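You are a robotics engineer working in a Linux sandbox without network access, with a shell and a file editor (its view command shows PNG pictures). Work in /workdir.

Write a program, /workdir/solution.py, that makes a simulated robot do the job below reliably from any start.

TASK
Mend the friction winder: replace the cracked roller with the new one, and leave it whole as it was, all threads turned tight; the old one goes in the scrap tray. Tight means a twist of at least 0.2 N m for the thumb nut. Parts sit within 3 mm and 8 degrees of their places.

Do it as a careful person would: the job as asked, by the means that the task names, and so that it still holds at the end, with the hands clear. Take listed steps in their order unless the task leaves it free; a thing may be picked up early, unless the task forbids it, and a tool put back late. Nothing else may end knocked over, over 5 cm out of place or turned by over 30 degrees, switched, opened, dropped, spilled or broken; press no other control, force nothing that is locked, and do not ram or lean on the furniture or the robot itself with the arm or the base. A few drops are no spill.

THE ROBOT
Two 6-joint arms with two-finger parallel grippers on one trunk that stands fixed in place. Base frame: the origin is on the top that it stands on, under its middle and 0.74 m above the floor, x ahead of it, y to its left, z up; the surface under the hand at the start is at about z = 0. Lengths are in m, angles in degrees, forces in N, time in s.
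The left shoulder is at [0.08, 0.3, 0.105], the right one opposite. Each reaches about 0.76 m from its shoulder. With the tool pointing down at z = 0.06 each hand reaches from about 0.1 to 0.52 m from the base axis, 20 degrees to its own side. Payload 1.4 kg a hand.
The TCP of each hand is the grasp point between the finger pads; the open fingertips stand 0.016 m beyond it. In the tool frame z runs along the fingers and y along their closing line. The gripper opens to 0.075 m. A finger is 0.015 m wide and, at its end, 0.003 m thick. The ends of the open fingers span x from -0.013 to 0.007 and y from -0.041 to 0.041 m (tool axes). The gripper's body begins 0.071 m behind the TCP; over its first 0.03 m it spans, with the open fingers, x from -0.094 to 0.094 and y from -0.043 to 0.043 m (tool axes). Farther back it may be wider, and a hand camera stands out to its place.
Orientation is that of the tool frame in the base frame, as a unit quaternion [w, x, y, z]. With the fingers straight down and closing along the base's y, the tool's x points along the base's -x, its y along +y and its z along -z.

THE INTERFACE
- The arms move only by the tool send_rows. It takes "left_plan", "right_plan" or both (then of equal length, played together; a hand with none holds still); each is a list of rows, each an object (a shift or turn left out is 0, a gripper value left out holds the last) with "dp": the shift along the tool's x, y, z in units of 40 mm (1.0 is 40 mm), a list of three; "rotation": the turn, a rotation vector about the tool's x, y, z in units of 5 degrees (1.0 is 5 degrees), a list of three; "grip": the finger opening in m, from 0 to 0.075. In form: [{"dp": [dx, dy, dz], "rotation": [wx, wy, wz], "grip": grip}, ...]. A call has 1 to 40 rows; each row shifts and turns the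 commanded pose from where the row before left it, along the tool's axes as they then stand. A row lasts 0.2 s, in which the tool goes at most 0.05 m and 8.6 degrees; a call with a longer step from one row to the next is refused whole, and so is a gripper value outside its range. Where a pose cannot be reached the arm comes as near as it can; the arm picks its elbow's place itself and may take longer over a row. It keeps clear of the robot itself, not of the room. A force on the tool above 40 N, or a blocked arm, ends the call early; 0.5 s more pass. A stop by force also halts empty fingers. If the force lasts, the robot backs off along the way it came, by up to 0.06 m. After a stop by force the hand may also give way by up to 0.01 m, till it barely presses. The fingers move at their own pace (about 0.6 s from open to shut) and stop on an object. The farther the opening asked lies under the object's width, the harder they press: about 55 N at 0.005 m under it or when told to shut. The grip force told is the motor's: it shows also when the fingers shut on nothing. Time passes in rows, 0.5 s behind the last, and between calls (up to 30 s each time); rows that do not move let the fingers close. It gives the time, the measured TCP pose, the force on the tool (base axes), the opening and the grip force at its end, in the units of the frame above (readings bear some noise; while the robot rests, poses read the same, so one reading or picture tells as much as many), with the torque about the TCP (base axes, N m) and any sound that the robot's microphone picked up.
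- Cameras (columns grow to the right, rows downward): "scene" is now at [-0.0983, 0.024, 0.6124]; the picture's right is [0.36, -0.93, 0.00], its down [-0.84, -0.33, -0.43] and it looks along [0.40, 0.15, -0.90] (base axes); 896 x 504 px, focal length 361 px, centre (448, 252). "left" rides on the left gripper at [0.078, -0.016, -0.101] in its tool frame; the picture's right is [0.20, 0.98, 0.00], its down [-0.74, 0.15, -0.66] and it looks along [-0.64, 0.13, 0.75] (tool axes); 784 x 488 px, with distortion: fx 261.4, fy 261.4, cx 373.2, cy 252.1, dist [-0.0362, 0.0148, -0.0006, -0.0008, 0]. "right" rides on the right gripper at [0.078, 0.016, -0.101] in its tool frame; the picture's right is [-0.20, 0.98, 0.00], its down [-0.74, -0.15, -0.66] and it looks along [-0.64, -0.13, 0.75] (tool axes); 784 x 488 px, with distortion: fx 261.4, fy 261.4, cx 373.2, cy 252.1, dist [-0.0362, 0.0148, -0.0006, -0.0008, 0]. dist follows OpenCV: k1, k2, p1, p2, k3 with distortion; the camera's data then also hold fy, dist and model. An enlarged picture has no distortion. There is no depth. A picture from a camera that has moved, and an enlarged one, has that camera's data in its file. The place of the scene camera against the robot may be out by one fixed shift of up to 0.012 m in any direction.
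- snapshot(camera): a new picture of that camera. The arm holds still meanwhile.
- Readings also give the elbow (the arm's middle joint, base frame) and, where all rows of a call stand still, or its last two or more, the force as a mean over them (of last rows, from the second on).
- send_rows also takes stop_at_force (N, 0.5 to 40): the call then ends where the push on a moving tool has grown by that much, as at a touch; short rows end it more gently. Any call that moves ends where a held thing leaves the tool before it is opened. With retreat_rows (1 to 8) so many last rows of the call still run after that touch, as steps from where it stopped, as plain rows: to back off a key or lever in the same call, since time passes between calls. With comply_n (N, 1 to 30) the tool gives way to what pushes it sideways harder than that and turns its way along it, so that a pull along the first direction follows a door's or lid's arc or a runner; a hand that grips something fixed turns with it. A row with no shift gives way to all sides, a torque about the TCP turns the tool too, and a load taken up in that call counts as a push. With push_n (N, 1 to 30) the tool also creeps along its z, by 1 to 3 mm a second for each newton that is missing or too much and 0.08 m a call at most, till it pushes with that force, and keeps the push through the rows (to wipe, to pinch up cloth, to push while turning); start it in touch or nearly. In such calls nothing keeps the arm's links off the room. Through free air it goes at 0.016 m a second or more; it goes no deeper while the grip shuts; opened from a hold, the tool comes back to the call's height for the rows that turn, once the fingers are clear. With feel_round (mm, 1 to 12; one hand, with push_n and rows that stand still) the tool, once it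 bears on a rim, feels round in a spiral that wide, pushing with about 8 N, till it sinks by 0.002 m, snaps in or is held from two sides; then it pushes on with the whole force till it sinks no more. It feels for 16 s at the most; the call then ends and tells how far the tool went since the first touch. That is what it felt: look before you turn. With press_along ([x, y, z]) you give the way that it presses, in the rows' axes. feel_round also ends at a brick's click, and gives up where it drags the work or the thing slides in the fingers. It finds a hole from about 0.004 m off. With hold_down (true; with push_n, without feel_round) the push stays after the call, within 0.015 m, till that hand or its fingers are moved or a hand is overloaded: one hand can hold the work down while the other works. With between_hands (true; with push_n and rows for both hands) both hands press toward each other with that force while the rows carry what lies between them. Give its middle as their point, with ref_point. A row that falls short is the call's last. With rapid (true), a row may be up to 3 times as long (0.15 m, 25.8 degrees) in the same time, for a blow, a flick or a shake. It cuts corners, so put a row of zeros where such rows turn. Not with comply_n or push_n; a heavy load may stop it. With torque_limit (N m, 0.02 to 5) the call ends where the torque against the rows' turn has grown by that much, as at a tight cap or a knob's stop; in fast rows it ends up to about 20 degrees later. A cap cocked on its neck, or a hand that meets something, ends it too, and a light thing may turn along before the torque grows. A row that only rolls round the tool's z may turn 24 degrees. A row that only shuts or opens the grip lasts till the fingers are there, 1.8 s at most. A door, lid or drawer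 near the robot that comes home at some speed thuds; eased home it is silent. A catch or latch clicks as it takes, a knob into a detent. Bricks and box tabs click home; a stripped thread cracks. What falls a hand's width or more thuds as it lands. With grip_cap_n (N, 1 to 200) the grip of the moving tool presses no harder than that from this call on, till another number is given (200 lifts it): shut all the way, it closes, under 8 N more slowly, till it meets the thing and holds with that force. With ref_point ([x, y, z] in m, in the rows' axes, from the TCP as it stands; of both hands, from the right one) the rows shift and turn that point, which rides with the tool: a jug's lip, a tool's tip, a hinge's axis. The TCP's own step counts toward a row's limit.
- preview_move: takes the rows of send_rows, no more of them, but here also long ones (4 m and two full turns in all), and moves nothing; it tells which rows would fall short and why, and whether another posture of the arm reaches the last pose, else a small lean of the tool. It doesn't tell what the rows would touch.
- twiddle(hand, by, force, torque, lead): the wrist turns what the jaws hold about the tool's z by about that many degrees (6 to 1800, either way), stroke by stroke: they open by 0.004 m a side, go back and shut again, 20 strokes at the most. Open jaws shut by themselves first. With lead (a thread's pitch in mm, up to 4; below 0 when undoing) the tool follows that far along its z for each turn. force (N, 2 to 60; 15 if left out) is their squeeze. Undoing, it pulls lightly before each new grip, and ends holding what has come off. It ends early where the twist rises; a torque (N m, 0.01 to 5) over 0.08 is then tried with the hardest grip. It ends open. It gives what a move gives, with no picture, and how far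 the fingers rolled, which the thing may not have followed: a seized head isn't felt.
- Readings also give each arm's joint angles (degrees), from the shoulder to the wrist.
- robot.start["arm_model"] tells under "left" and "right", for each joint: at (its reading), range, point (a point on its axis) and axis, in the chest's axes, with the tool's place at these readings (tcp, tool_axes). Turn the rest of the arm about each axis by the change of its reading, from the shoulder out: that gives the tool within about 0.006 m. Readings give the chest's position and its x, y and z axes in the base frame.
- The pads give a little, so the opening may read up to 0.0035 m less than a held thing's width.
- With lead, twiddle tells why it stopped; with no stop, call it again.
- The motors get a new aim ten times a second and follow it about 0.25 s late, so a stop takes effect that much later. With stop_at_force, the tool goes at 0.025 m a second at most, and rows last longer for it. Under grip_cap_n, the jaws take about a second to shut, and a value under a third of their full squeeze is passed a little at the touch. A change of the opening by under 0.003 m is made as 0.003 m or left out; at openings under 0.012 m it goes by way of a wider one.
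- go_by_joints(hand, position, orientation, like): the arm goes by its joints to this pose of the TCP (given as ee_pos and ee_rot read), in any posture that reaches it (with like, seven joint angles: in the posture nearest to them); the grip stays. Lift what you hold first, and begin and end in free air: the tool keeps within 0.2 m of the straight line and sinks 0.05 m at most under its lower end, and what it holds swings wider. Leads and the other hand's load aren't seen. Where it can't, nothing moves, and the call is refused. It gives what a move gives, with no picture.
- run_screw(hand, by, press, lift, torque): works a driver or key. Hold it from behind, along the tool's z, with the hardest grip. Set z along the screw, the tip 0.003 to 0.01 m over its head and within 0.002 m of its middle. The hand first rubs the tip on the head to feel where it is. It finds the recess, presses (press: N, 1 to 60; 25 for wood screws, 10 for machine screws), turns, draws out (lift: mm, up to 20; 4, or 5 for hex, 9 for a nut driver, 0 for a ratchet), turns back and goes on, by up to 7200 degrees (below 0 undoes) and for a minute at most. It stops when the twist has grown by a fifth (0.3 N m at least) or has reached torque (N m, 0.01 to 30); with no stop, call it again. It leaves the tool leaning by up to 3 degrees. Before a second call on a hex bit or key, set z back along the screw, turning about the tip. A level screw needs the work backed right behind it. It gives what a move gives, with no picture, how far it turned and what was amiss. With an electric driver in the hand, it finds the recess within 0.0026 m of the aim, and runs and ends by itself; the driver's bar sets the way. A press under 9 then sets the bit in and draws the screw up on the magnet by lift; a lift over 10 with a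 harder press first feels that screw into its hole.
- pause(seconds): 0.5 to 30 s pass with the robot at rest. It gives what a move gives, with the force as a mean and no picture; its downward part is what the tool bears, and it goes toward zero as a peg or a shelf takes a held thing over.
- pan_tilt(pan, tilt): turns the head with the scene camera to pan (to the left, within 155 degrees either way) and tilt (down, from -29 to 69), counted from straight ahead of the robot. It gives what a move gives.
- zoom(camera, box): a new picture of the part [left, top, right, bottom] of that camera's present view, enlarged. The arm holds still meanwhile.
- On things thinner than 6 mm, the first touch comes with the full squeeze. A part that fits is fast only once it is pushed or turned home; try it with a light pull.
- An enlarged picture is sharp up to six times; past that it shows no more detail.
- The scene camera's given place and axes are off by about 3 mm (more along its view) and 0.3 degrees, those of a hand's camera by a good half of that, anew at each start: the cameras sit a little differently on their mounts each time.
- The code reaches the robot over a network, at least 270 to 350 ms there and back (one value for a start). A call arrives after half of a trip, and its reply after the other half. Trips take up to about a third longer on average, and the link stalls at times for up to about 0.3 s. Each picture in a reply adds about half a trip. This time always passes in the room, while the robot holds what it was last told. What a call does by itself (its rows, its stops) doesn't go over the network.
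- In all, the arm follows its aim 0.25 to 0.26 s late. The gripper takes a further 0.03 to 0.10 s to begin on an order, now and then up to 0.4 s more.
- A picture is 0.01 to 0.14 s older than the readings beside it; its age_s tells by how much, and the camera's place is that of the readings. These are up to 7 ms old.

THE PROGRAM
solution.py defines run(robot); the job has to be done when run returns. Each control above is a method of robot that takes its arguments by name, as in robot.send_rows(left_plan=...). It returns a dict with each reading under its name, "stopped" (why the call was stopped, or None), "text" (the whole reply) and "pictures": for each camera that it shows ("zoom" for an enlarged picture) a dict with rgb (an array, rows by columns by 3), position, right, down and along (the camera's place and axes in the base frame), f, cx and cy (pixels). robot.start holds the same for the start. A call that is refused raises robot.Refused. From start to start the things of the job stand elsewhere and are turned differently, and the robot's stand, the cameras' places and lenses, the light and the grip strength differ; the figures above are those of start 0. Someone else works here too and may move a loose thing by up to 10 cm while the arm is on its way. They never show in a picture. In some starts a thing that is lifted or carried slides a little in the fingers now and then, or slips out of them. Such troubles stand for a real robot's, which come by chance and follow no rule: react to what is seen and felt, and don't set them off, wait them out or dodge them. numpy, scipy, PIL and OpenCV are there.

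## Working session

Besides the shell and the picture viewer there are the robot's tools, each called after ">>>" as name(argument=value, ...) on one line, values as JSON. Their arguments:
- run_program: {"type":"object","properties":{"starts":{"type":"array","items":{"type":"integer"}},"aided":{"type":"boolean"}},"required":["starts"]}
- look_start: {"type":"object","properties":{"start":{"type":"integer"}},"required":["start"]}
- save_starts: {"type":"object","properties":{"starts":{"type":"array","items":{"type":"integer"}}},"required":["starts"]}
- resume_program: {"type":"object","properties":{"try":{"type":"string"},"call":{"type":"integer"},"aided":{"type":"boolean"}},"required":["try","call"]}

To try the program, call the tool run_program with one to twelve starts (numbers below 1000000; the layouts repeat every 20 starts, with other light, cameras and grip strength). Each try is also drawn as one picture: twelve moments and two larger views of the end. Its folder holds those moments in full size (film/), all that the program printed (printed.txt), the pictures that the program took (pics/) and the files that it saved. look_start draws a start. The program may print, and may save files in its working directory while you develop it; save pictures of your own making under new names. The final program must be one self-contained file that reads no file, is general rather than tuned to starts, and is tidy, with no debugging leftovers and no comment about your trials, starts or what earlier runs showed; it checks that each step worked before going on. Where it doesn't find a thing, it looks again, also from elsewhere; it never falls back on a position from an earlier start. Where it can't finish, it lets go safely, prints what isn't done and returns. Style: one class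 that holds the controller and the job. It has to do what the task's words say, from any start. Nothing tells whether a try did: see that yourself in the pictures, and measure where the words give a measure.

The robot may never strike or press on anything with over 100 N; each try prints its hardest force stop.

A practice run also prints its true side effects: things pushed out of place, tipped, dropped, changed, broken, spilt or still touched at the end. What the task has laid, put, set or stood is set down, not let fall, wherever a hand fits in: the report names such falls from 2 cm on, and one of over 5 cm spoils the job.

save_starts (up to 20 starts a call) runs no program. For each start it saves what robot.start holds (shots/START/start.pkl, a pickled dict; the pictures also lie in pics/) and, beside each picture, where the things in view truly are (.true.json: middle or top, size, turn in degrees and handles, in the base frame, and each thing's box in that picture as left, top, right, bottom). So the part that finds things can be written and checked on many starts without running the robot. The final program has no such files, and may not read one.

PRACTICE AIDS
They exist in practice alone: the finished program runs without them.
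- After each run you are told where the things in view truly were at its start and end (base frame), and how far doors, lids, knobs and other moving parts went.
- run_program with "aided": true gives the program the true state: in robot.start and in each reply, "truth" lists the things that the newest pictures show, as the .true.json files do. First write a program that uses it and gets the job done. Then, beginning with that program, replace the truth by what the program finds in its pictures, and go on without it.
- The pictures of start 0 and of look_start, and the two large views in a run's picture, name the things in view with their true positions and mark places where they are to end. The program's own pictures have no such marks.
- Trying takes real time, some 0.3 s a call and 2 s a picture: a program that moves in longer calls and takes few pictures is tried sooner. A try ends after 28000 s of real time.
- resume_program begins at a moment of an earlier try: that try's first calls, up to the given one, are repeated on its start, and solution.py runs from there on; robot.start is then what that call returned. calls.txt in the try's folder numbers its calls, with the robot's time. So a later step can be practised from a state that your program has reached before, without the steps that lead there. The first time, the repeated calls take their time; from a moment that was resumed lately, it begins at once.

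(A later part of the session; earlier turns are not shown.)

```bash
cd /workdir; ls; wc -l src/*.py; cat dev/mk.sh; cat dev/y6.py; cat dev/z2.py
```

```text
__pycache__
dev
pics
runs
shots
solution.py
src
src_ctx3
src_ctx4
start0
  345 src/a_geom.py
   76 src/b_parts.py
  117 src/c_ctl.py
  153 src/d_move.py
  236 src/e_see.py
  436 src/f_job.py
   96 src/z_dev.py
 1459 total
#!/bin/bash
cd /workdir; cat src/[a-y]_*.py src/z_dev.py dev/$1.py > solution.py; cat src/[a-y]_*.py src/z_dev.py > dev/core.py; python3 -m py_compile solution.py
def run(robot):
    m=Dev(robot)
    try: body(m)
    except Exception: say(traceback.format_exc()); print(traceback.format_exc()[-300:])
    finally: m.dump()
def body(m):
    m.prepare(); m.checkpoint('cal')
    steps=[(m.park,n) for n in ('cone','crank','crank-end nut','cone-end nut','bar')]+[(m.scrap,'cracked roller')]+[(m.fit,n) for n in ('new roller','bar','cone-end nut','crank-end nut','crank','cone')]
    for i,(step,n) in enumerate(steps):
        m.persist(step,m.parts[n]); m.checkpoint('%02d'%i)
    m.look_down(); m.take_bearings(); m.withdraw()
# practice only: lets each part fall once in each step, to try the recovery
_strain = Mender.strain
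def _falling(s, *targets, stride=4.0, **options):
    if getattr(s, 'armed', 0) and s.held and stride == 30.0:
        s.armed = 0; cmds = s.lines(targets, stride); k = int(s.rng.integers(1, max(2, len(cmds) - 1)))
        s.send(cmds[:k]); c = s.hand.command; big = s.held.name == 'bar'
        turn = s.rng.uniform(-1, 1, 3) * ((6, 6, 15) if big else (15, 30, 20)); up = raised(c, 12)
        end = up @ pose(turn=turn); s.send([up] + [nudged(up, offset(up, end) * i / 5) for i in range(1, 6)])
        way = np.r_[s.rng.uniform(-9, 9, 2), 0, 0, 0, 0]; c = s.hand.command
        say('INJECT', s.held.name, s.true_pose()[:3, 3].round(0))
        s.send([nudged(c, way * i) for i in (1, 2, 3)], s.held.hold.width + 14)
        s.send([s.hand.command] * 3); s.send([raised(s.hand.command, 15)] * 2, 0)
        return 'not dropped'
    return _strain(s, *targets, stride=stride, **options)
Dev.strain = _falling
def tries(m, what, part, step):
    for attempt in range(4):
        try:
            if attempt: m.recover()
            step(part); say('RESULT ok', what, part.name, attempt); return True
        except (RuntimeError, m.robot.Refused) as e:
            last = e
            if "wasn't found" in str(e): break
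    say('RESULT FAILED', what, part.name, last); print('FAILED', what, part.name, last)
    m.checkpoint('fail_' + part.name)
    m.recover()
    if m.held: m.let_go(); part.state = 'lost'; return False
    m.withdraw(); m.picture('scene'); b = m.true('base'); W = upright((*b[0][0][:2], 0), b[0][1] + 90)
    others = [p.pose[:3, 3] for p in m.parts.values() if p is not part and p.shape is NUT]
    for c, yaw, tilt in m.true(part.name):
        at = pose(place(m.winder @ inv(W), c))
        if part.shape is NUT and norm(at[:2, 3] - others[0][:2]) < 12: continue
        say('TRUE', part.name, at[:3, 3].round(0), place(inv(W), c).round(0), yaw, tilt); part.pose = at; part.state = 'lost'; m.spot(part)
    return False
def body(m):
    m.rng = np.random.default_rng(int(m.robot.start['pictures']['scene']['rgb'].sum()) % 100000 + SEED)
    m.prepare(); m.checkpoint('cal')
    def back(part):
        m.fetch(part)
        if m.todo: m.todo = 0; m.armed = 1; m.line_up(part, m.choose_goal(part.hold, part.in_hand, m.seats(part), m.obstacles(), part.rise + 10)[1])
        m.park(part)
    for n in ('cone', 'crank', 'crank-end nut', 'cone-end nut', 'bar'):
        m.armed = 1
        if tries(m, 'off', m.parts[n], m.park):
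            m.todo = 1; tries(m, 'on', m.parts[n], back)
        m.checkpoint(n)
    m.armed = 1; tries(m, 'scrap', m.parts['cracked roller'], m.scrap)
    m.armed = 1; tries(m, 'fit', m.parts['new roller'], m.fit)
SEED = 0
def run(robot):
    m=Dev(robot)
    try: body(m)
    except Exception: say(traceback.format_exc()); print(traceback.format_exc()[-300:])
    finally: m.dump()
```

```bash
cd /workdir; cat src/a_geom.py src/b_parts.py
```

```text
from functools import cache
from itertools import islice, pairwise, product
from operator import itemgetter
from types import SimpleNamespace

import cv2
import numpy as np
from numpy.linalg import inv, norm
from scipy.spatial import ConvexHull, cKDTree
from scipy.spatial.transform import Rotation

first = itemgetter(0)

# ---------------------------------------------------------------- rigid poses


def pose(shift=(0, 0, 0), turn=(0, 0, 0)):
    """A 4 x 4 pose from a shift and a rotation vector."""
    matrix = np.eye(4)
    matrix[:3, :3] = cv2.Rodrigues(np.radians(np.asarray(turn, float)))[0]
    matrix[:3, 3] = shift
    return matrix


def frame(axes, origin):
    """The pose that has these (rounded) axes and this origin."""
    left, _, right = np.linalg.svd(np.transpose(axes))
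    matrix = pose(origin)
    matrix[:3, :3] = left @ right
    return matrix


def twist(matrix):
    """The shift and the rotation vector of a pose, as six numbers."""
    return np.r_[matrix[:3, 3], Rotation.from_matrix(matrix[:3, :3]).as_rotvec(degrees=True)]


def offset(start, end):
    """The shift and the turn, in world axes, that lead from one pose to another."""
    return np.r_[end[:3, 3] - start[:3, 3], twist(end @ inv(start))[3:]]


def nudged(matrix, change):
    """The pose shifted, and turned about its own origin, along the world's axes."""
    result = pose(turn=change[3:]) @ matrix
    result[:3, 3] = matrix[:3, 3] + change[:3]
    return result


def raised(matrix, height):
    return pose((0, 0, height)) @ matrix


def place(matrix, points):
    return np.asarray(points, float) @ matrix[:3, :3].T + matrix[:3, 3]


def swing(start, end):
    """The rotation vector of the shortest turn from one direction to another."""
    axis = np.cross(start, end)
    return axis / (norm(axis) + 1e-9) * np.degrees(np.arctan2(norm(axis), np.dot(start, end)))


def heading(matrix):
    """The turn of a pose about the vertical, going by its y axis."""
    return np.degrees(np.arctan2(-matrix[0, 1], matrix[1, 1]))


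def lean(matrix):
    """The angle between a pose's z axis and the vertical."""
    return np.degrees(np.arccos(np.clip(matrix[2, 2], -1, 1)))


def upright(position, yaw=0.0):
    return pose(position, (0, 0, yaw))


def downward(position, yaw, pitch=0.0):
    """A tool pose with the fingers down, looking along yaw, the tips tilted ahead by pitch."""
    return upright(position, yaw) @ pose(turn=(0, 180 - pitch, 0))


def wrapped(angle):
    return (angle + 180) % 360 - 180


# ---------------------------------------------------------------- shapes


def skin(hull):
    """Points spread over the faces of a convex hull."""
    random = np.random.default_rng(0)
    faces = hull[ConvexHull(hull).simplices]
    areas = norm(np.cross(faces[:, 1] - faces[:, 0], faces[:, 2] - faces[:, 0]), axis=1) / 2
    faces = faces[random.choice(len(faces), 30 + min(int(areas.sum() / 15), 500), p=areas / areas.sum())]
    return np.vstack([hull, np.einsum("nk,nkd->nd", random.dirichlet([0.5] * 3, len(faces)), faces)])


def shape(*pieces):
    """Joins pieces to a shape: rings, lines and flanks show as edges, hulls hide things."""
    joined = {key: [item for piece in pieces for item in piece.get(key, [])]
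              for key in ("rings", "lines", "flanks", "hulls")}
    corners = np.vstack(joined["hulls"])
    return SimpleNamespace(planes=[np.unique(ConvexHull(hull).equations.round(5), axis=0)
                                   for hull in joined["hulls"]],
                           cloud=np.vstack([skin(hull) for hull in joined["hulls"]]),
                           corners=corners, middle=(corners.min(0) + corners.max(0)) / 2,
                           span=np.ptp(corners, axis=0).max(), **joined)


def turned(profile, y=0.0, rings=()):
    """A round piece from its (height, radius) profile, with the rings that show on it."""
    around = np.linspace(0, 2 * np.pi, 20, endpoint=False)
    steps = [(low, high) for low, high in pairwise(profile) if high[0] > low[0]]
    return {"rings": [(y, z, radius) for z, radius in rings],
            "flanks": [(y, *low, *high) for low, high in steps],
            "hulls": [np.vstack([np.c_[radius * np.cos(around), y + radius * np.sin(around),
                                       np.full(20, z)] for z, radius in step]) for step in steps]}


def block(x_range, y_range, z_range, edges_at=()):
    """A box with its outline showing at the given heights."""
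    outline = [(x_range[i], y_range[j]) for i, j in ((0, 0), (1, 0), (1, 1), (0, 1))]
    return {"lines": [((*outline[i - 1], z), (*outline[i], z)) for z in edges_at for i in range(4)],
            "hulls": [np.array([(*corner, z) for corner in outline for z in z_range], float)]}


@cache
def gripper_shape(width):
    """The fingers, the gripper's body and its camera at this opening, in tool axes."""
    pieces = [block((-90, 5), (-60, 60), (-100, -66)), block((82, 100), (-40, 40), (-125, -104))]
    for side in (1, -1):
        def at(x, thickness, z):
            return np.array([x, side * (width / 2 + thickness), z])
        front, heel, back = at(7, 0, 16), at(-5.4, 0, 16), at(-41.6, 1.6, -25)
        tip, knee, root = at(7, 3.0, 16), at(7, 7.8, -10.9), at(7, 23.4, -48)
        pieces.append({"lines": [(a + 0.1 * (b - a), b + 0.1 * (a - b)) for a, b in
                                 ((front, heel), (heel, back), (tip, knee), (knee, root))] + [(front, tip)],
                       "hulls": [np.array([front, heel, tip, knee, at(-5.4, 3, 16), at(7, 1, -10.9),
                                           at(-29, 1, -10.9), at(-29, 7, -10.9)]),
                                 np.array([knee, at(7, 1, -10.9), at(-29, 1, -10.9), at(-29, 7, -10.9),
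                                           at(7, 2, -68), at(7, 32, -68), at(-80, 2, -68), at(-80, 25, -68)])]})
    return shape(*pieces)


def edge_points(form, eye, spacing):
    """Points on the edges of a shape as seen from eye, and the edges' directions there."""
    lines = [np.array(line, float) for line in form.lines]
    for y, z0, r0, z1, r1 in form.flanks:
        sight = (r0 + (r1 - r0) * (eye[2] - z0) / (z1 - z0)) / np.hypot(eye[0], eye[1] - y)
        if abs(sight) < 1:
            for angle in np.arctan2(eye[1] - y, eye[0]) + np.array([1, -1]) * np.arccos(sight):
                lines.append(np.array([(r * np.cos(angle), y + r * np.sin(angle), z)
                                       for z, r in ((z0, r0), (z1, r1))]))
    points, ways = [], []
    for start, end in lines:
        count = max(1, int(norm(end - start) / spacing))
        points.append(start + np.outer((np.arange(count) + 0.5) / count, end - start))
        ways.append(np.tile((end - start) / norm(end - start), (count, 1)))
    for y, z, radius in form.rings:
        angle = np.linspace(0, 2 * np.pi, max(16, int(2 * np.pi * radius / spacing)), endpoint=False)
        points.append(np.c_[radius * np.cos(angle), y + radius * np.sin(angle), np.full(len(angle), z)])
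        ways.append(np.c_[-np.sin(angle), np.cos(angle), 0 * angle])
    return np.vstack(points), np.vstack(ways)


def hidden(things, eye, points):
    """Which of the points one of the things hides from eye."""
    result = np.zeros(len(points), bool)
    for thing in things:
        local = place(inv(thing.pose), points)
        local_eye = place(inv(thing.pose), eye)
        rays = local_eye - local
        for planes in [planes for planes in thing.shape.planes if (planes @ (*local_eye, 1)).max() > 2]:
            depth = -(local @ planes[:, :3].T + planes[:, 3] + getattr(thing, "margin", 0.15))
            rate = rays @ planes[:, :3].T
            crossing = depth / np.where(np.abs(rate) < 1e-9, 1e-9, rate)
            result |= (np.where(rate < 0, crossing, 0).max(1).clip(0)
                       < np.where(rate >= 0, crossing, 1).min(1).clip(None, 1))
    return result


# ---------------------------------------------------------------- pictures


def pixels(view, points):
    """Where world points lie in the picture."""
    local = (np.asarray(points, float) - view.pose[:3, 3]) @ view.pose[:3, :3]
    return local[..., :2] / np.maximum(local[..., 2:], 1.0) * view.f + view.centre


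def in_picture(view, spots, border=5):
    return np.all((spots >= border) & (spots < np.array(view.size) - border), axis=-1)


def visible_edges(view, things, others, spacing):
    """The world points and directions of the things' edges that show in the picture."""
    eye = view.pose[:3, 3]
    found = [(thing.pose, *edge_points(thing.shape, place(inv(thing.pose), eye), spacing)) for thing in things]
    points = np.vstack([place(at, local) for at, local, _ in found])
    ways = np.vstack([way @ at[:3, :3].T for at, _, way in found])
    shown = in_picture(view, pixels(view, points))
    shown[shown] = ~hidden(things + others, eye, points[shown])
    return points[shown], ways[shown]


def edge_normals(view, points, ways):
    along = pixels(view, points + 0.1 * ways) - pixels(view, points)
    return along[..., ::-1] * (1, -1) / (norm(along, axis=-1, keepdims=True) + 1e-9)


def edge_offsets(view, spots, normals, blur):
    """How far along each normal the picture's edge lies, and how sure that is (0 to 1)."""
    steps = np.arange(-int(3 * blur) - 2, int(3 * blur) + 2.1, 0.5)
    grid = spots[:, None] + steps[None, :, None] * normals[:, None]
    along = (normals[:, ::-1] * (1, -1))[:, None]
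    profile = sum(cv2.remap(view.smooth, (grid + side * along).astype(np.float32), None, cv2.INTER_LINEAR,
                            borderMode=cv2.BORDER_REPLICATE) for side in (-1.5, 0, 1.5)) / 3
    slope = norm(profile[:, 2:] - profile[:, :-2], axis=2)
    before, middle, after = slope[:, :-2], slope[:, 1:-1], slope[:, 2:]
    distance = steps[2:-2] + 0.25 * (before - after) / np.minimum(before - 2 * middle + after, -1e-6)
    peak = (middle > before) & (middle >= after) & (middle > 3.5)
    weight = peak * np.minimum(middle / 14, 1) * np.exp(-0.5 * (distance / blur) ** 2)
    total = weight.sum(1)
    return (weight * distance).sum(1) / (total + 1e-9), np.minimum(total, 1)


def align(view, things, others, pivot, spread, start=None, blurs=(5, 3.5, 2.5, 1.7, 1.2, 1, 1), spacing=1.5):
    """Moves the things as one till their edges lie on the picture's.

    spread is how far they may shift along and turn about the pivot's axes. Returns that
    motion in the world, the share of the edges that was found, and the number of edge points.
    """
    change = np.zeros(6) if start is None else np.array(start, float)
    for stage, blur in enumerate(blurs):
        if stage % 2 == 0:
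            motion = pivot @ pose(change[:3], change[3:]) @ inv(pivot)
            moved = [SimpleNamespace(shape=thing.shape, pose=motion @ thing.pose) for thing in things]
            points, ways = visible_edges(view, moved, others, spacing)
            if len(points) < 12:
                return SimpleNamespace(motion=np.eye(4), change=change, score=0.0, count=0)
            back = inv(motion @ pivot)
            local, ways = place(back, points), ways @ back[:3, :3].T
        for _ in range(2):
            at = pivot @ pose(change[:3], change[3:])
            spots = pixels(view, place(at, local))
            normals = edge_normals(view, place(at, local), ways @ at[:3, :3].T)
            error, sure = edge_offsets(view, spots, normals, blur)
            trials = [pivot @ pose(tried[:3], tried[3:]) for tried in change + 0.01 * np.eye(6)]
            slopes = np.array([((pixels(view, place(trial, local)) - spots) * normals).sum(1) / 0.01
                               for trial in trials])
            weighted = slopes * sure / (1.5 * blur) ** 2
            prior = 1 / np.square(spread)
            change += np.linalg.solve(weighted @ slopes.T + np.diag(prior), weighted @ error - prior * change)
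    return SimpleNamespace(motion=pivot @ pose(change[:3], change[3:]) @ inv(pivot), change=change,
                           score=float(sure.mean()), count=len(sure))


def edge_maps(view, blur):
    """For eight edge directions: how near each pixel is to such an edge (0 to 1)."""
    across, down = (cv2.Sobel(view.smooth, cv2.CV_32F, *order) / 8 for order in ((1, 0), (0, 1)))
    whole = np.sqrt((across ** 2 + down ** 2).sum(2))
    maps = []
    for angle in np.arange(8) * np.pi / 8:
        slope = norm(across * np.float32(np.cos(angle)) + down * np.float32(np.sin(angle)), axis=2)
        strength = np.clip((slope - 3) / 10, 0, 1) * (slope > 0.92 * whole)
        maps.append(cv2.GaussianBlur(cv2.dilate(strength, np.ones((blur, blur))), (0, 0), blur / 3))
    return np.array(maps)


def search(view, things, others, pivot, spread, blur=7, draws=12000, keep=6):
    """Like align, but tries many starts first, for things whose place is only roughly known."""
    points, ways = visible_edges(view, things, others, 1.5)
    if len(points) < 12:
        return align(view, things, others, pivot, spread)
    random = np.random.default_rng(0)
    chosen = random.permutation(len(points))[:140]
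    local = place(inv(pivot), points[chosen])
    ends = place(inv(pivot), points[chosen] + 0.1 * ways[chosen])
    if blur not in view.maps:
        view.maps[blur] = edge_maps(view, blur)
    maps = view.maps[blur]

    def scores(changes):
        turns = Rotation.from_rotvec(changes[:, 3:], degrees=True).as_matrix().transpose(0, 2, 1)
        spots, next_spots = (pixels(view, place(pivot, source @ turns + changes[:, None, :3]))
                             for source in (local, ends))
        along = next_spots - spots
        direction = np.rint(np.arctan2(-along[..., 0], along[..., 1]) * 8 / np.pi).astype(int) % 8
        index = np.clip(np.rint(spots).astype(int), 0, np.array(view.size) - 1)
        return (maps[direction, index[..., 1], index[..., 0]] * in_picture(view, spots)).mean(1)

    changes = random.normal(size=(draws, 6)) * spread
    merit = np.concatenate([scores(batch) for batch in np.array_split(changes, 1 + draws // 3000)])
    best = changes[np.argsort(-merit)[:60]]
    for scale in (0.2, 0.12, 0.07, 0.04):
        trials = best[:, None] + random.normal(size=(len(best), 50, 6)) * spread * scale
        trials[:, 0] = best
        merit = scores(trials.reshape(-1, 6)).reshape(len(best), 50)
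        best = trials[np.arange(len(best)), merit.argmax(1)]
    fits = [align(view, things, others, pivot, spread, start, blurs=(3.5, 2.5, 1.7, 1.2, 1))
            for start in best[np.argsort(-merit.max(1))[:keep]]]
    most = max(fit.count for fit in fits)
    return max(fits, key=lambda fit: fit.score * min(1.0, fit.count / (0.8 * most + 1)))


def tints(view, height=0.0):
    """The picture on the TABLE grid at this height, as log red and blue to green, and log green.

    They are counted from the table's own values, which takes out the light and the camera's cast.
    """
    spots = pixels(view, TABLE + (0, 0, height))
    red, green, blue = np.moveaxis(cv2.remap(view.smooth, spots.astype(np.float32), None, cv2.INTER_LINEAR), -1, 0) + 4
    values = np.log(np.stack([red / green, blue / green, green]))
    wood = in_picture(view, spots) & (values[0] > 0.08) & (values[0] < 0.45) & (values[1] < -0.18) & (values[2] > 4)
    return np.where(in_picture(view, spots), values - np.median(values[:, wood], axis=1)[:, None, None], np.nan)


def patches(mask, gap, least):
    """The poses of the larger patches of a mask on the TABLE grid, with y along their longer side."""
    closed = cv2.morphologyEx(cv2.morphologyEx(mask.astype(np.uint8), cv2.MORPH_OPEN, np.ones((2, 2))),
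                              cv2.MORPH_CLOSE, np.ones((gap // CELL, gap // CELL)))
    count, labels, stats, _ = cv2.connectedComponentsWithStats(closed)
    found = []
    for label in sorted(range(1, count), key=lambda label: -stats[label, cv2.CC_STAT_AREA]):
        if stats[label, cv2.CC_STAT_AREA] * CELL ** 2 >= least:
            centre, sides, angle = cv2.minAreaRect(TABLE[labels == label][:, :2].astype(np.float32))
            found.append(SimpleNamespace(pose=upright((*centre, 0), angle + 90 * (sides[0] > sides[1])),
                                         sides=sorted(sides)))
    return found


def standing_out(mask, eye, thing):
    """How much more of a mask on the TABLE grid lies behind the thing, as seen from eye, than just around it."""
    near = norm(TABLE[..., :2] - thing.pose[:2, 3], axis=2) < thing.shape.span + 60
    behind = np.zeros(mask.shape, np.uint8)
    behind[near] = hidden([thing], eye, TABLE[near])
    around = cv2.dilate(behind, np.ones((7, 7))) > behind
    return mask[behind > 0].mean() - mask[around].mean() if behind.any() else 0.0


def cells(points):
    """The indices on the TABLE grid of the cells that these points lie over."""
    index = np.rint((np.asarray(points)[..., :2] - TABLE[0, 0, :2]) / CELL).astype(int)
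    return tuple(np.moveaxis(np.clip(index, 0, np.array(TABLE.shape[:2]) - 1), -1, 0))


# ---------------------------------------------------------------- the things

CELL = 2
TABLE = np.stack(np.meshgrid(np.arange(0, 560, CELL), np.arange(-500, 640, CELL), 0.0, indexing="ij"), -1)[:, :, 0]

STUD_Y, SHAFT_Y, PIN_Y = 101.8, 30.0, -43.3
STUD_TOP, SHAFT_TOP, PIN_TOP = 57.2, 65.0, 64.0
BASE = shape(block((-57.6, 57.6), (-119.4, 119.4), (0, 12.4), [12.4]),
             *[turned([(12, 9), (40, 9), (40, 3), (STUD_TOP, 3)], y, [(40, 9)]) for y in (STUD_Y, -STUD_Y)],
             turned([(12, 4), (PIN_TOP, 4)], PIN_Y))
WHEEL = shape(turned([(0, 54.9), (17.3, 54.9), (17.3, 7.9), (51, 7.9)], rings=[(17.3, 54.9), (17.3, 47.8)]))
BAR = shape(block((-15, 15), (-115.8, 115.8), (0, 8), [0, 8]),
            {"rings": [(SHAFT_Y, 8, 8.4), (PIN_Y, 8, 4.2), (STUD_Y, 8, 3.1), (-STUD_Y, 8, 3.1)]})
NUT = shape(turned([(0, 9), (5.7, 9), (5.7, 12.6), (14.8, 12.6), (16, 11.8)],
                   rings=[(0, 3.25), (0, 9), (5.7, 12.6), (16, 11.8), (16, 3.25)]))
CONE = shape(turned([(0, 34), (3.8, 34), (3.8, 20), (71, 18), (74, 15)], rings=[(3.8, 34), (74, 15)]))
CRANK = shape(turned([(0, 13), (25, 13)], rings=[(0, 13), (25, 12.9)]),
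              block((-6.8, 6.8), (11, 40), (18, 24.6), [24.6]),
              turned([(24.6, 6.9), (50, 6.9), (53, 4)], 34, rings=[(50, 6.9), (53, 4)]))
ROLLER = shape(turned([(0, 16), (2, 18), (20, 18), (22, 16)],
                      rings=[(0, 4.25), (0, 7), (2, 18), (20, 18), (22, 7), (22, 4.25)]))
TRAY = shape(*[block(x, y, (0, 28)) for x, y in (((-50, -47), (-60, 60)), ((47, 50), (-60, 60)),
                                                 ((-50, 50), (-60, -57)), ((-50, 50), (57, 60)))])
TRAY_FLOOR = 4.0
STAND = np.vstack([place(pose((x, y, z)), shape(turned([(0, radius), (50, radius)])).cloud)
                   for x, y, radius, top in ((10, 0, 50, 350), (60, 300, 45, 100), (60, -300, 45, 100))
                   for z in range(0, top, 50)])
PITCH, THREAD = 1.0, 6.0
TWIST = 0.36
OPENING, PAD = 15.0, 11.0


def hold(contact, width, spins=range(0, 360, 15), tilt=0, rest=(0, 0, 0)):
    """A way to take a part: with the fingertips at contact, where it is width wide.

    The hand looks along one of the spins, best with this tilt, and sets the part down turned by rest.
    """
    return SimpleNamespace(contact=contact, width=width, spins=spins, tilt=tilt, rest=pose(turn=rest))


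def lying(turns, step=30):
    """The ways in which a part may lie: turned by one of the turns, and then about the vertical."""
    return [upright((0, 0, 0), yaw) @ pose(turn=turn) for turn in turns for yaw in range(0, 360, step)]


def kind(form, seat, peg=0.0, colour=None, holds=(), lies=(), sure=0.6, slant=36):
    """What is known of a part.

    seat is its place on the winder and peg the height that its foot has to clear to come off. It goes on
    only in the first of its holds, within slant of the fingers' line. A good picture shows the share sure of its edges.
    """
    return dict(shape=form, seat=pose(seat), rise=peg - seat[2], colour=colour, holds=holds,
                hold=next(iter(holds), None), lies=lies, sure=sure, slant=slant)


# Colours as tints gives them: the ranges of red and of blue.
PALE, BRASS, ORANGE = ((-0.3, -0.07), (0.15, 0.55)), ((-0.07, 0.28), (-0.95, -0.27)), ((0.3, 0.7), (-0.6, 0.0))
ON_END = lying([(0, 0, 0), (180, 0, 0)], 360)
ANY_NUT = dict(colour=BRASS, holds=[hold((0, 0, 8.5), 24.5)], lies=ON_END + lying([(58, 0, 0), (90, 0, 0)]),
               sure=0.53, slant=8)
ANY_ROLLER = dict(holds=[hold((0, 0, 14), 35)], lies=ON_END[:1] + lying([(90, 0, 0)]))
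KINDS = {"base": kind(BASE, (0, 0, 0)),
         "wheel": kind(WHEEL, (0, SHAFT_Y, 14)),
         "cone": kind(CONE, (0, PIN_Y, 49), PIN_TOP, PALE, [hold((0, 0, 45), 37)], ON_END + lying([(103, 0, 0)])),
         "crank": kind(CRANK, (0, SHAFT_Y, 50), SHAFT_TOP, PALE,
                       [hold((0, 0, 14), 25, [-90], -15, (-34, 0, 0)), hold((0, 14, 21), 53.5, [0, 180])],
                       lying([(-34, 0, 0), (0, 90, 0), (0, -90, 0), (-140, 0, 0)])),
         "crank-end nut": kind(NUT, (0, STUD_Y, 48), STUD_TOP, **ANY_NUT),
         "cone-end nut": kind(NUT, (0, -STUD_Y, 48), STUD_TOP, **ANY_NUT),
         "bar": kind(BAR, (0, 0, 40), SHAFT_TOP, PALE,
                     [hold((0, y, z), 29.5, [-90, 90]) for y, z in ((-4, 6.5), (-4, 9), (45, 8), (-45, 8))],
                     lying([(0, 0, 0), (0, 28, 0), (0, -28, 0), (10, 0, 0), (-10, 0, 0)], 180), sure=0.85),
         "cracked roller": kind(ROLLER, (0, PIN_Y, 14), PIN_TOP, PALE, **ANY_ROLLER),
         "new roller": kind(ROLLER, (0, PIN_Y, 14), PIN_TOP, ORANGE, **ANY_ROLLER)}
```

```bash
cd /workdir; cat src/c_ctl.py src/d_move.py
```

```text
JOINTS = [0, 1, 3, 4, 5, 6]
# An arm's errors: its joints' zeros, its stand against the winder, its tool, and its joints' passing play.
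ERROR_SPREAD = np.r_[[1.5, 1.5, 1.5, 3, 3, 3], [12, 12, 10, 0.8, 0.8, 1],
                     [1.5, 1.5, 1.5, 0.3, 0.3, 0.3], [0.1, 0.1, 0.1, 0.2, 0.2, 0.2]]
CREEP = np.r_[np.zeros(6), [0.15, 0.15, 0, 0, 0, 0.02], np.zeros(12)]
SIGHT_SPREAD = np.array([0.1, 0.1, 0.1, 0.06, 0.06, 0.06])
# The robot steers these two balls round the hand away from the axis of the arm's foot.
HAND_BALLS, BALL_RADII, FOOT_HEIGHT = [(101, -23, -84), (-25, -2, -44)], (72, 136), 96


class Mender:
    def __init__(self, robot):
        self.robot = robot
        self.hands = {name: self.new_hand(name) for name in ("left", "right")}
        self.hand = self.hands["left"]
        self.read(robot.start)
        for hand in self.hands.values():
            hand.command = hand.aim = hand.reading
        self.parts = {name: SimpleNamespace(**known, name=name, pose=known["seat"], state="seated")
                      for name, known in KINDS.items()}
        vars(self.parts["new roller"]).update(pose=np.eye(4), state="lost")
        self.tray = self.parts["scrap tray"] = SimpleNamespace(shape=TRAY, colour=None, pose=np.eye(4), state="lost")
        self.held = None
        self.winder = np.eye(4)
        self.head = self.head_error = np.eye(4)
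        self.walls = np.zeros((0, 3))
        self.bare = self.field = None

    # ------------------------------------------------------------ the arms' model

    def new_hand(self, name):
        start = self.robot.start
        model, chest = start["arm_model"][name], 1000 * np.array(start["chest position"])
        axes = np.array(model["axis"])[JOINTS]
        tool = frame(model["tool_axes"], chest + 1000 * np.array(model["tcp"]))
        camera = self.camera_pose(start["pictures"][name])
        mount = inv(frame(model["tool_axes"], 1000 * np.array(start[name + "_ee_pos"]))) @ camera
        return SimpleNamespace(
            name=name, zero=np.array(model["at"])[JOINTS], limits=np.array(model["range"])[JOINTS].T,
            points=chest + 1000 * np.array(model["point"])[JOINTS], axes=axes / norm(axes, axis=1)[:, None],
            tool=tool, stated_mount=mount, mount=mount, errors=np.zeros(24),
            doubt=np.diag(ERROR_SPREAD ** 2), seen_at=np.zeros(6))

    @staticmethod
    def camera_pose(picture):
        return frame([picture["right"], picture["down"], picture["along"]], 1000 * np.array(picture["position"]))

    def chain(self, angles):
        """The tool's pose at these joint angles, and how it moves with each of them."""
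        hand, matrix, points, axes = self.hand, np.eye(4), [], []
        for point, axis, angle in zip(hand.points, hand.axes, angles - hand.zero):
            points.append(place(matrix, point))
            axes.append(matrix[:3, :3] @ axis)
            joint = pose(turn=axis * angle)
            joint[:3, 3] = point - joint[:3, :3] @ point
            matrix = matrix @ joint
        matrix = matrix @ hand.tool
        return matrix, np.c_[np.radians(np.cross(axes, matrix[:3, 3] - np.array(points))), axes].T

    def solve(self, target, guess=None):
        """The joint angles that put the model's tool at target."""
        if guess is None:
            bearing = self.bearing(target)
            roll = wrapped(heading(target) - bearing)
            guess = np.array([bearing * self.hand.axes[0, 2], 5, 105, 70, 90, roll * self.hand.axes[5, 2]])
        angles = np.array(guess, float)
        for _ in range(30):
            matrix, slopes = self.chain(angles)
            error = offset(matrix, target)
            if norm(error) < 0.01:
                return angles
            step = np.linalg.solve(slopes.T @ slopes + 1e-4 * np.eye(6), slopes.T @ error)
            angles += step * min(1.0, 20 / np.abs(step).max())
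        return None

    def true_pose(self, reading=None):
        """Where the tool truly is when it reads so."""
        angles = self.solve(self.hand.reading if reading is None else reading, self.hand.angles)
        return self.pose_at(angles, self.hand.errors)

    def pose_at(self, angles, errors):
        return (pose(errors[6:9], errors[9:12]) @ self.chain(angles + errors[:6] + errors[18:])[0]
                @ pose(errors[12:15], errors[15:18]))

    def angles_for(self, target):
        """The joint readings at which the tool is truly at target, or None."""
        errors = self.hand.errors
        angles = self.solve(inv(pose(errors[6:9], errors[9:12])) @ target @ inv(pose(errors[12:15], errors[15:18])))
        return None if angles is None else angles - errors[:6] - errors[18:]

    def room(self, target):
        """How far, with the tool at target, the joints stay off their ends and the hand off the arm's foot."""
        angles = self.angles_for(target)
        if angles is None:
            return -90.0
        balls = place(self.chain(angles)[0], HAND_BALLS) - (*self.hand.points[0, :2], FOOT_HEIGHT)
        balls[:, 2] = balls[:, 2].clip(0)
        low, high = self.hand.limits
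        return min(*(angles - low), *(high - angles), *(norm(balls, axis=1) - BALL_RADII))

    def learn(self, reading, seen):
        """Updates the arm's errors (a Kalman step) from a true tool pose that the hand's camera gave."""
        hand = self.hand
        angles = self.solve(reading, hand.angles)
        kept = np.r_[np.ones(18), np.full(6, np.exp(-0.2 - np.abs(angles - hand.seen_at).max() / 30))]
        prior = errors = hand.errors * kept
        doubt = hand.doubt * np.outer(kept, kept) + np.diag(ERROR_SPREAD ** 2 * (1 - kept ** 2) + CREEP ** 2)
        for _ in range(3):
            expected = self.pose_at(angles, errors)
            slopes = np.array([offset(expected, self.pose_at(angles, tried)) / 0.01
                               for tried in errors + 0.01 * np.eye(24)]).T
            gain = doubt @ slopes.T @ inv(slopes @ doubt @ slopes.T + np.diag(SIGHT_SPREAD ** 2))
            errors = prior + gain @ (offset(expected, seen) + slopes @ (errors - prior))
        hand.errors, hand.doubt, hand.seen_at = errors, doubt - gain @ slopes @ doubt, angles

    # ------------------------------------------------------------ moving

    def read(self, reply):
        for name, hand in self.hands.items():
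            w, x, y, z = reply[name + "_ee_rot"]
            hand.reading = pose(1000 * np.array(reply[name + "_ee_pos"]),
                                Rotation.from_quat([x, y, z, w]).as_rotvec(degrees=True))
            hand.angles = np.array(reply[name + "_joint angles"])[JOINTS]
            hand.width = 1000 * reply[name + "_gripper_width"]
            hand.push, hand.twist = reply[name + "_ft_force"][2], reply[name + "_wrist_torque"][2]
        self.told = reply["text"]
        return reply

    def send(self, commands, grip=None, **options):
        """Leads the commanded pose through these poses, one row each. Returns why it stopped early."""
        hand = self.hand
        for done in range(0, len(commands), 40):
            batch = [hand.command] + commands[done:done + 40]
            steps = [twist(inv(before) @ after) for before, after in pairwise(batch)]
            rows = [{"dp": (step[:3] / 40).tolist(), "rotation": (step[3:] / 5).tolist()} for step in steps]
            if grip is not None and done == 0:
                rows[0]["grip"] = float(np.clip(grip, 0, 75)) / 1000
            reply = self.read(self.robot.send_rows(**{hand.name + "_plan": rows}, **options))
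            hand.command, hand.aim = batch[-1], hand.aim @ inv(batch[0]) @ batch[-1]
            stopped = reply["stopped"] or ("out of reach" if "out of reach" in self.told else None)
            if stopped:
                hand.command = hand.aim = hand.reading
            if self.held and hand.width < 0.6 * self.held.hold.width:
                part, self.held = self.held, None
                part.pose, part.state = self.true_pose() @ part.in_hand, "lost"
                raise RuntimeError(f"the {part.name} has left the fingers")
            if stopped:
                return stopped
        return None

    def command_for(self, target):
        """The command that has the tool truly at target."""
        angles = self.angles_for(target)
        if angles is None:
            raise RuntimeError("a pose is out of the arm's reach")
        return self.chain(angles)[0]

    def lines(self, targets, stride):
        """The commands that take the tool along straight lines through these true poses."""
        commands = [self.hand.command]
        for target in targets:
            start = commands[-1]
            change = offset(start, self.command_for(target))
            count = int(np.ceil(max(norm(change[:3]) / stride, norm(change[3:]) / 8.2, 1e-6)))
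            commands += [nudged(start, change * i / count) for i in range(1, count + 1)]
        return commands[1:]

    def strain(self, *targets, stride=4.0, **options):
        """Commands the tool through these poses, against whatever holds it back."""
        return self.send(self.lines(targets, stride), **options)

    def move(self, *targets, stride=25.0, **options):
        """Moves through free air."""
        self.arrive(self.strain(*targets, stride=stride, **options))

    def arrive(self, stopped):
        """Checks a free move. The soft joints end off the robot's aim, so the next command counts from the reading."""
        if stopped or norm(self.lag()[:3]) > 15 * max(1, norm(self.reach(self.hand.reading)) / 380) ** 2:
            raise RuntimeError(f"the {self.hand.name} hand was held up: {stopped or 'it met something'}")
        self.hand.command = self.hand.reading

    def settle(self, target, within):
        """Repeats a short move till the soft joints have got the tool there."""
        for _ in range(5):
            error = offset(self.true_pose(), target)
            if norm(error[:3] * (1, 1, 0.6)) < within and norm(error[3:]) < within:
                return
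            self.move(target, stride=4.0)
        if norm(offset(self.true_pose(), target)[:3]) > within + 3:
            raise RuntimeError(f"something is in the {self.hand.name} hand's way")

    def lag(self):
        """How far the command lies beyond the tool: the joints press with about 0.8 N for each mm of it."""
        return offset(self.hand.reading, self.hand.command)

    def grip(self, width):
        self.send([self.hand.command] * 2, width)

    # ------------------------------------------------------------ planning

    def reach(self, at):
        """The way over the table from the arm's foot to this pose."""
        return at[:2, 3] - self.hand.points[0, :2]

    def bearing(self, at):
        return np.degrees(np.arctan2(*self.reach(at)[::-1]))

    def obstacles(self, *skipped):
        """The surfaces of all that the hand must keep off, ready for distance queries."""
        return cKDTree(np.vstack([self.walls, STAND] + [
            place(part.pose, part.shape.cloud) for part in self.parts.values()
            if part.state != "lost" and not any(part is other for other in (self.held, *skipped))]))

    @staticmethod
    def gap(obstacles, points):
        return min(30.0, obstacles.query(points, distance_upper_bound=30)[0].min())

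    def ease(self, tool, hold, obstacles, rise):
        """How well the hand fits in at this pose and can go up from it; from 1 on it has all the room it needs."""
        points = place(tool, gripper_shape(round(hold.width + OPENING)).cloud)
        merit = min(self.gap(obstacles, points) / 10, 1 + (points[:, 2].min() - 0.5) / 3)
        for height in (0, rise):
            merit = min(merit, self.room(raised(tool, height)) / 5) if merit > 0.2 else merit
        return merit

    def lifted(self, tool, height):
        """The tool's pose at this height: leant outward, or else righted or moved out, as far as the arm needs."""
        out = np.r_[self.reach(tool), 0] / norm(self.reach(tool))
        righting = swing(tool[:3, 2], (0, 0, -1))
        for shift, share, angle in product((0, 30, 60), (0, 0.5, 1), range(0, 60, 5)):
            tried = nudged(raised(nudged(tool, np.r_[shift * out, share * righting]), height - tool[2, 3]),
                           np.r_[0, 0, 0, angle * np.cross(out, (0, 0, 1))])
            if self.room(tried) > 2:
                return tried
        raise RuntimeError(f"a place is out of the {self.hand.name} arm's reach")

    def route(self, start, target, height, bulge):
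        """The tool's poses from over start to over target at this height, bulging ahead, away from the robot."""
        ends = [self.angles_for(self.lifted(end, height)) for end in (start, target)]
        count = 1 + int(max(np.abs(ends[1] - ends[0]).max() / 7.5, norm(offset(start, target)[:2]) / 16))
        return [pose((bulge * min(6 * share, 1, 6 - 6 * share), 0, 0))
                @ self.pose_at(ends[0] + share * (ends[1] - ends[0]), self.hand.errors)
                for share in np.linspace(0, 1, count + 1)]

    def travel(self, target, grip=None):
        """Goes up, across and down to target, by the shortest way that clears everything."""
        hand, start, obstacles = self.hand, self.true_pose(), self.obstacles()
        points = np.vstack([gripper_shape(round(width)).cloud[::2] for width in (hand.width, grip or hand.width)]
                           + ([place(self.held.in_hand, self.held.shape.cloud)] if self.held else []))
        best = 3.0, None
        for rise, bulge in sorted(product(range(0, 170, 8), (0, 30, 60)), key=sum):
            path = self.route(start, target, max(start[2, 3], target[2, 3]) + rise, bulge)
            swept = np.vstack([place(tool, points) for tool in path])
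            clear = min(self.gap(obstacles, swept), swept[:, 2].min())
            if clear > best[0] + 1 and all(self.room(tool) > 0.5 for tool in path):
                best = clear, path
            if best[0] >= 11:
                break
        if best[1] is None:
            raise RuntimeError("there is no clear way for the hand")
        self.move(*best[1], target, stride=30.0, grip=grip)

    def withdraw(self):
        """Takes the hand up and out to its own side, clear of the work and of the scene camera's view."""
        side = np.sign(self.hand.points[0, 1])
        self.move(self.lifted(self.true_pose(), self.true_pose()[2, 3] + 45))
        self.travel(self.lifted(downward((*(self.hand.points[0, :2] + (60, 230 * side)), 0), 75 * side), 170))
```

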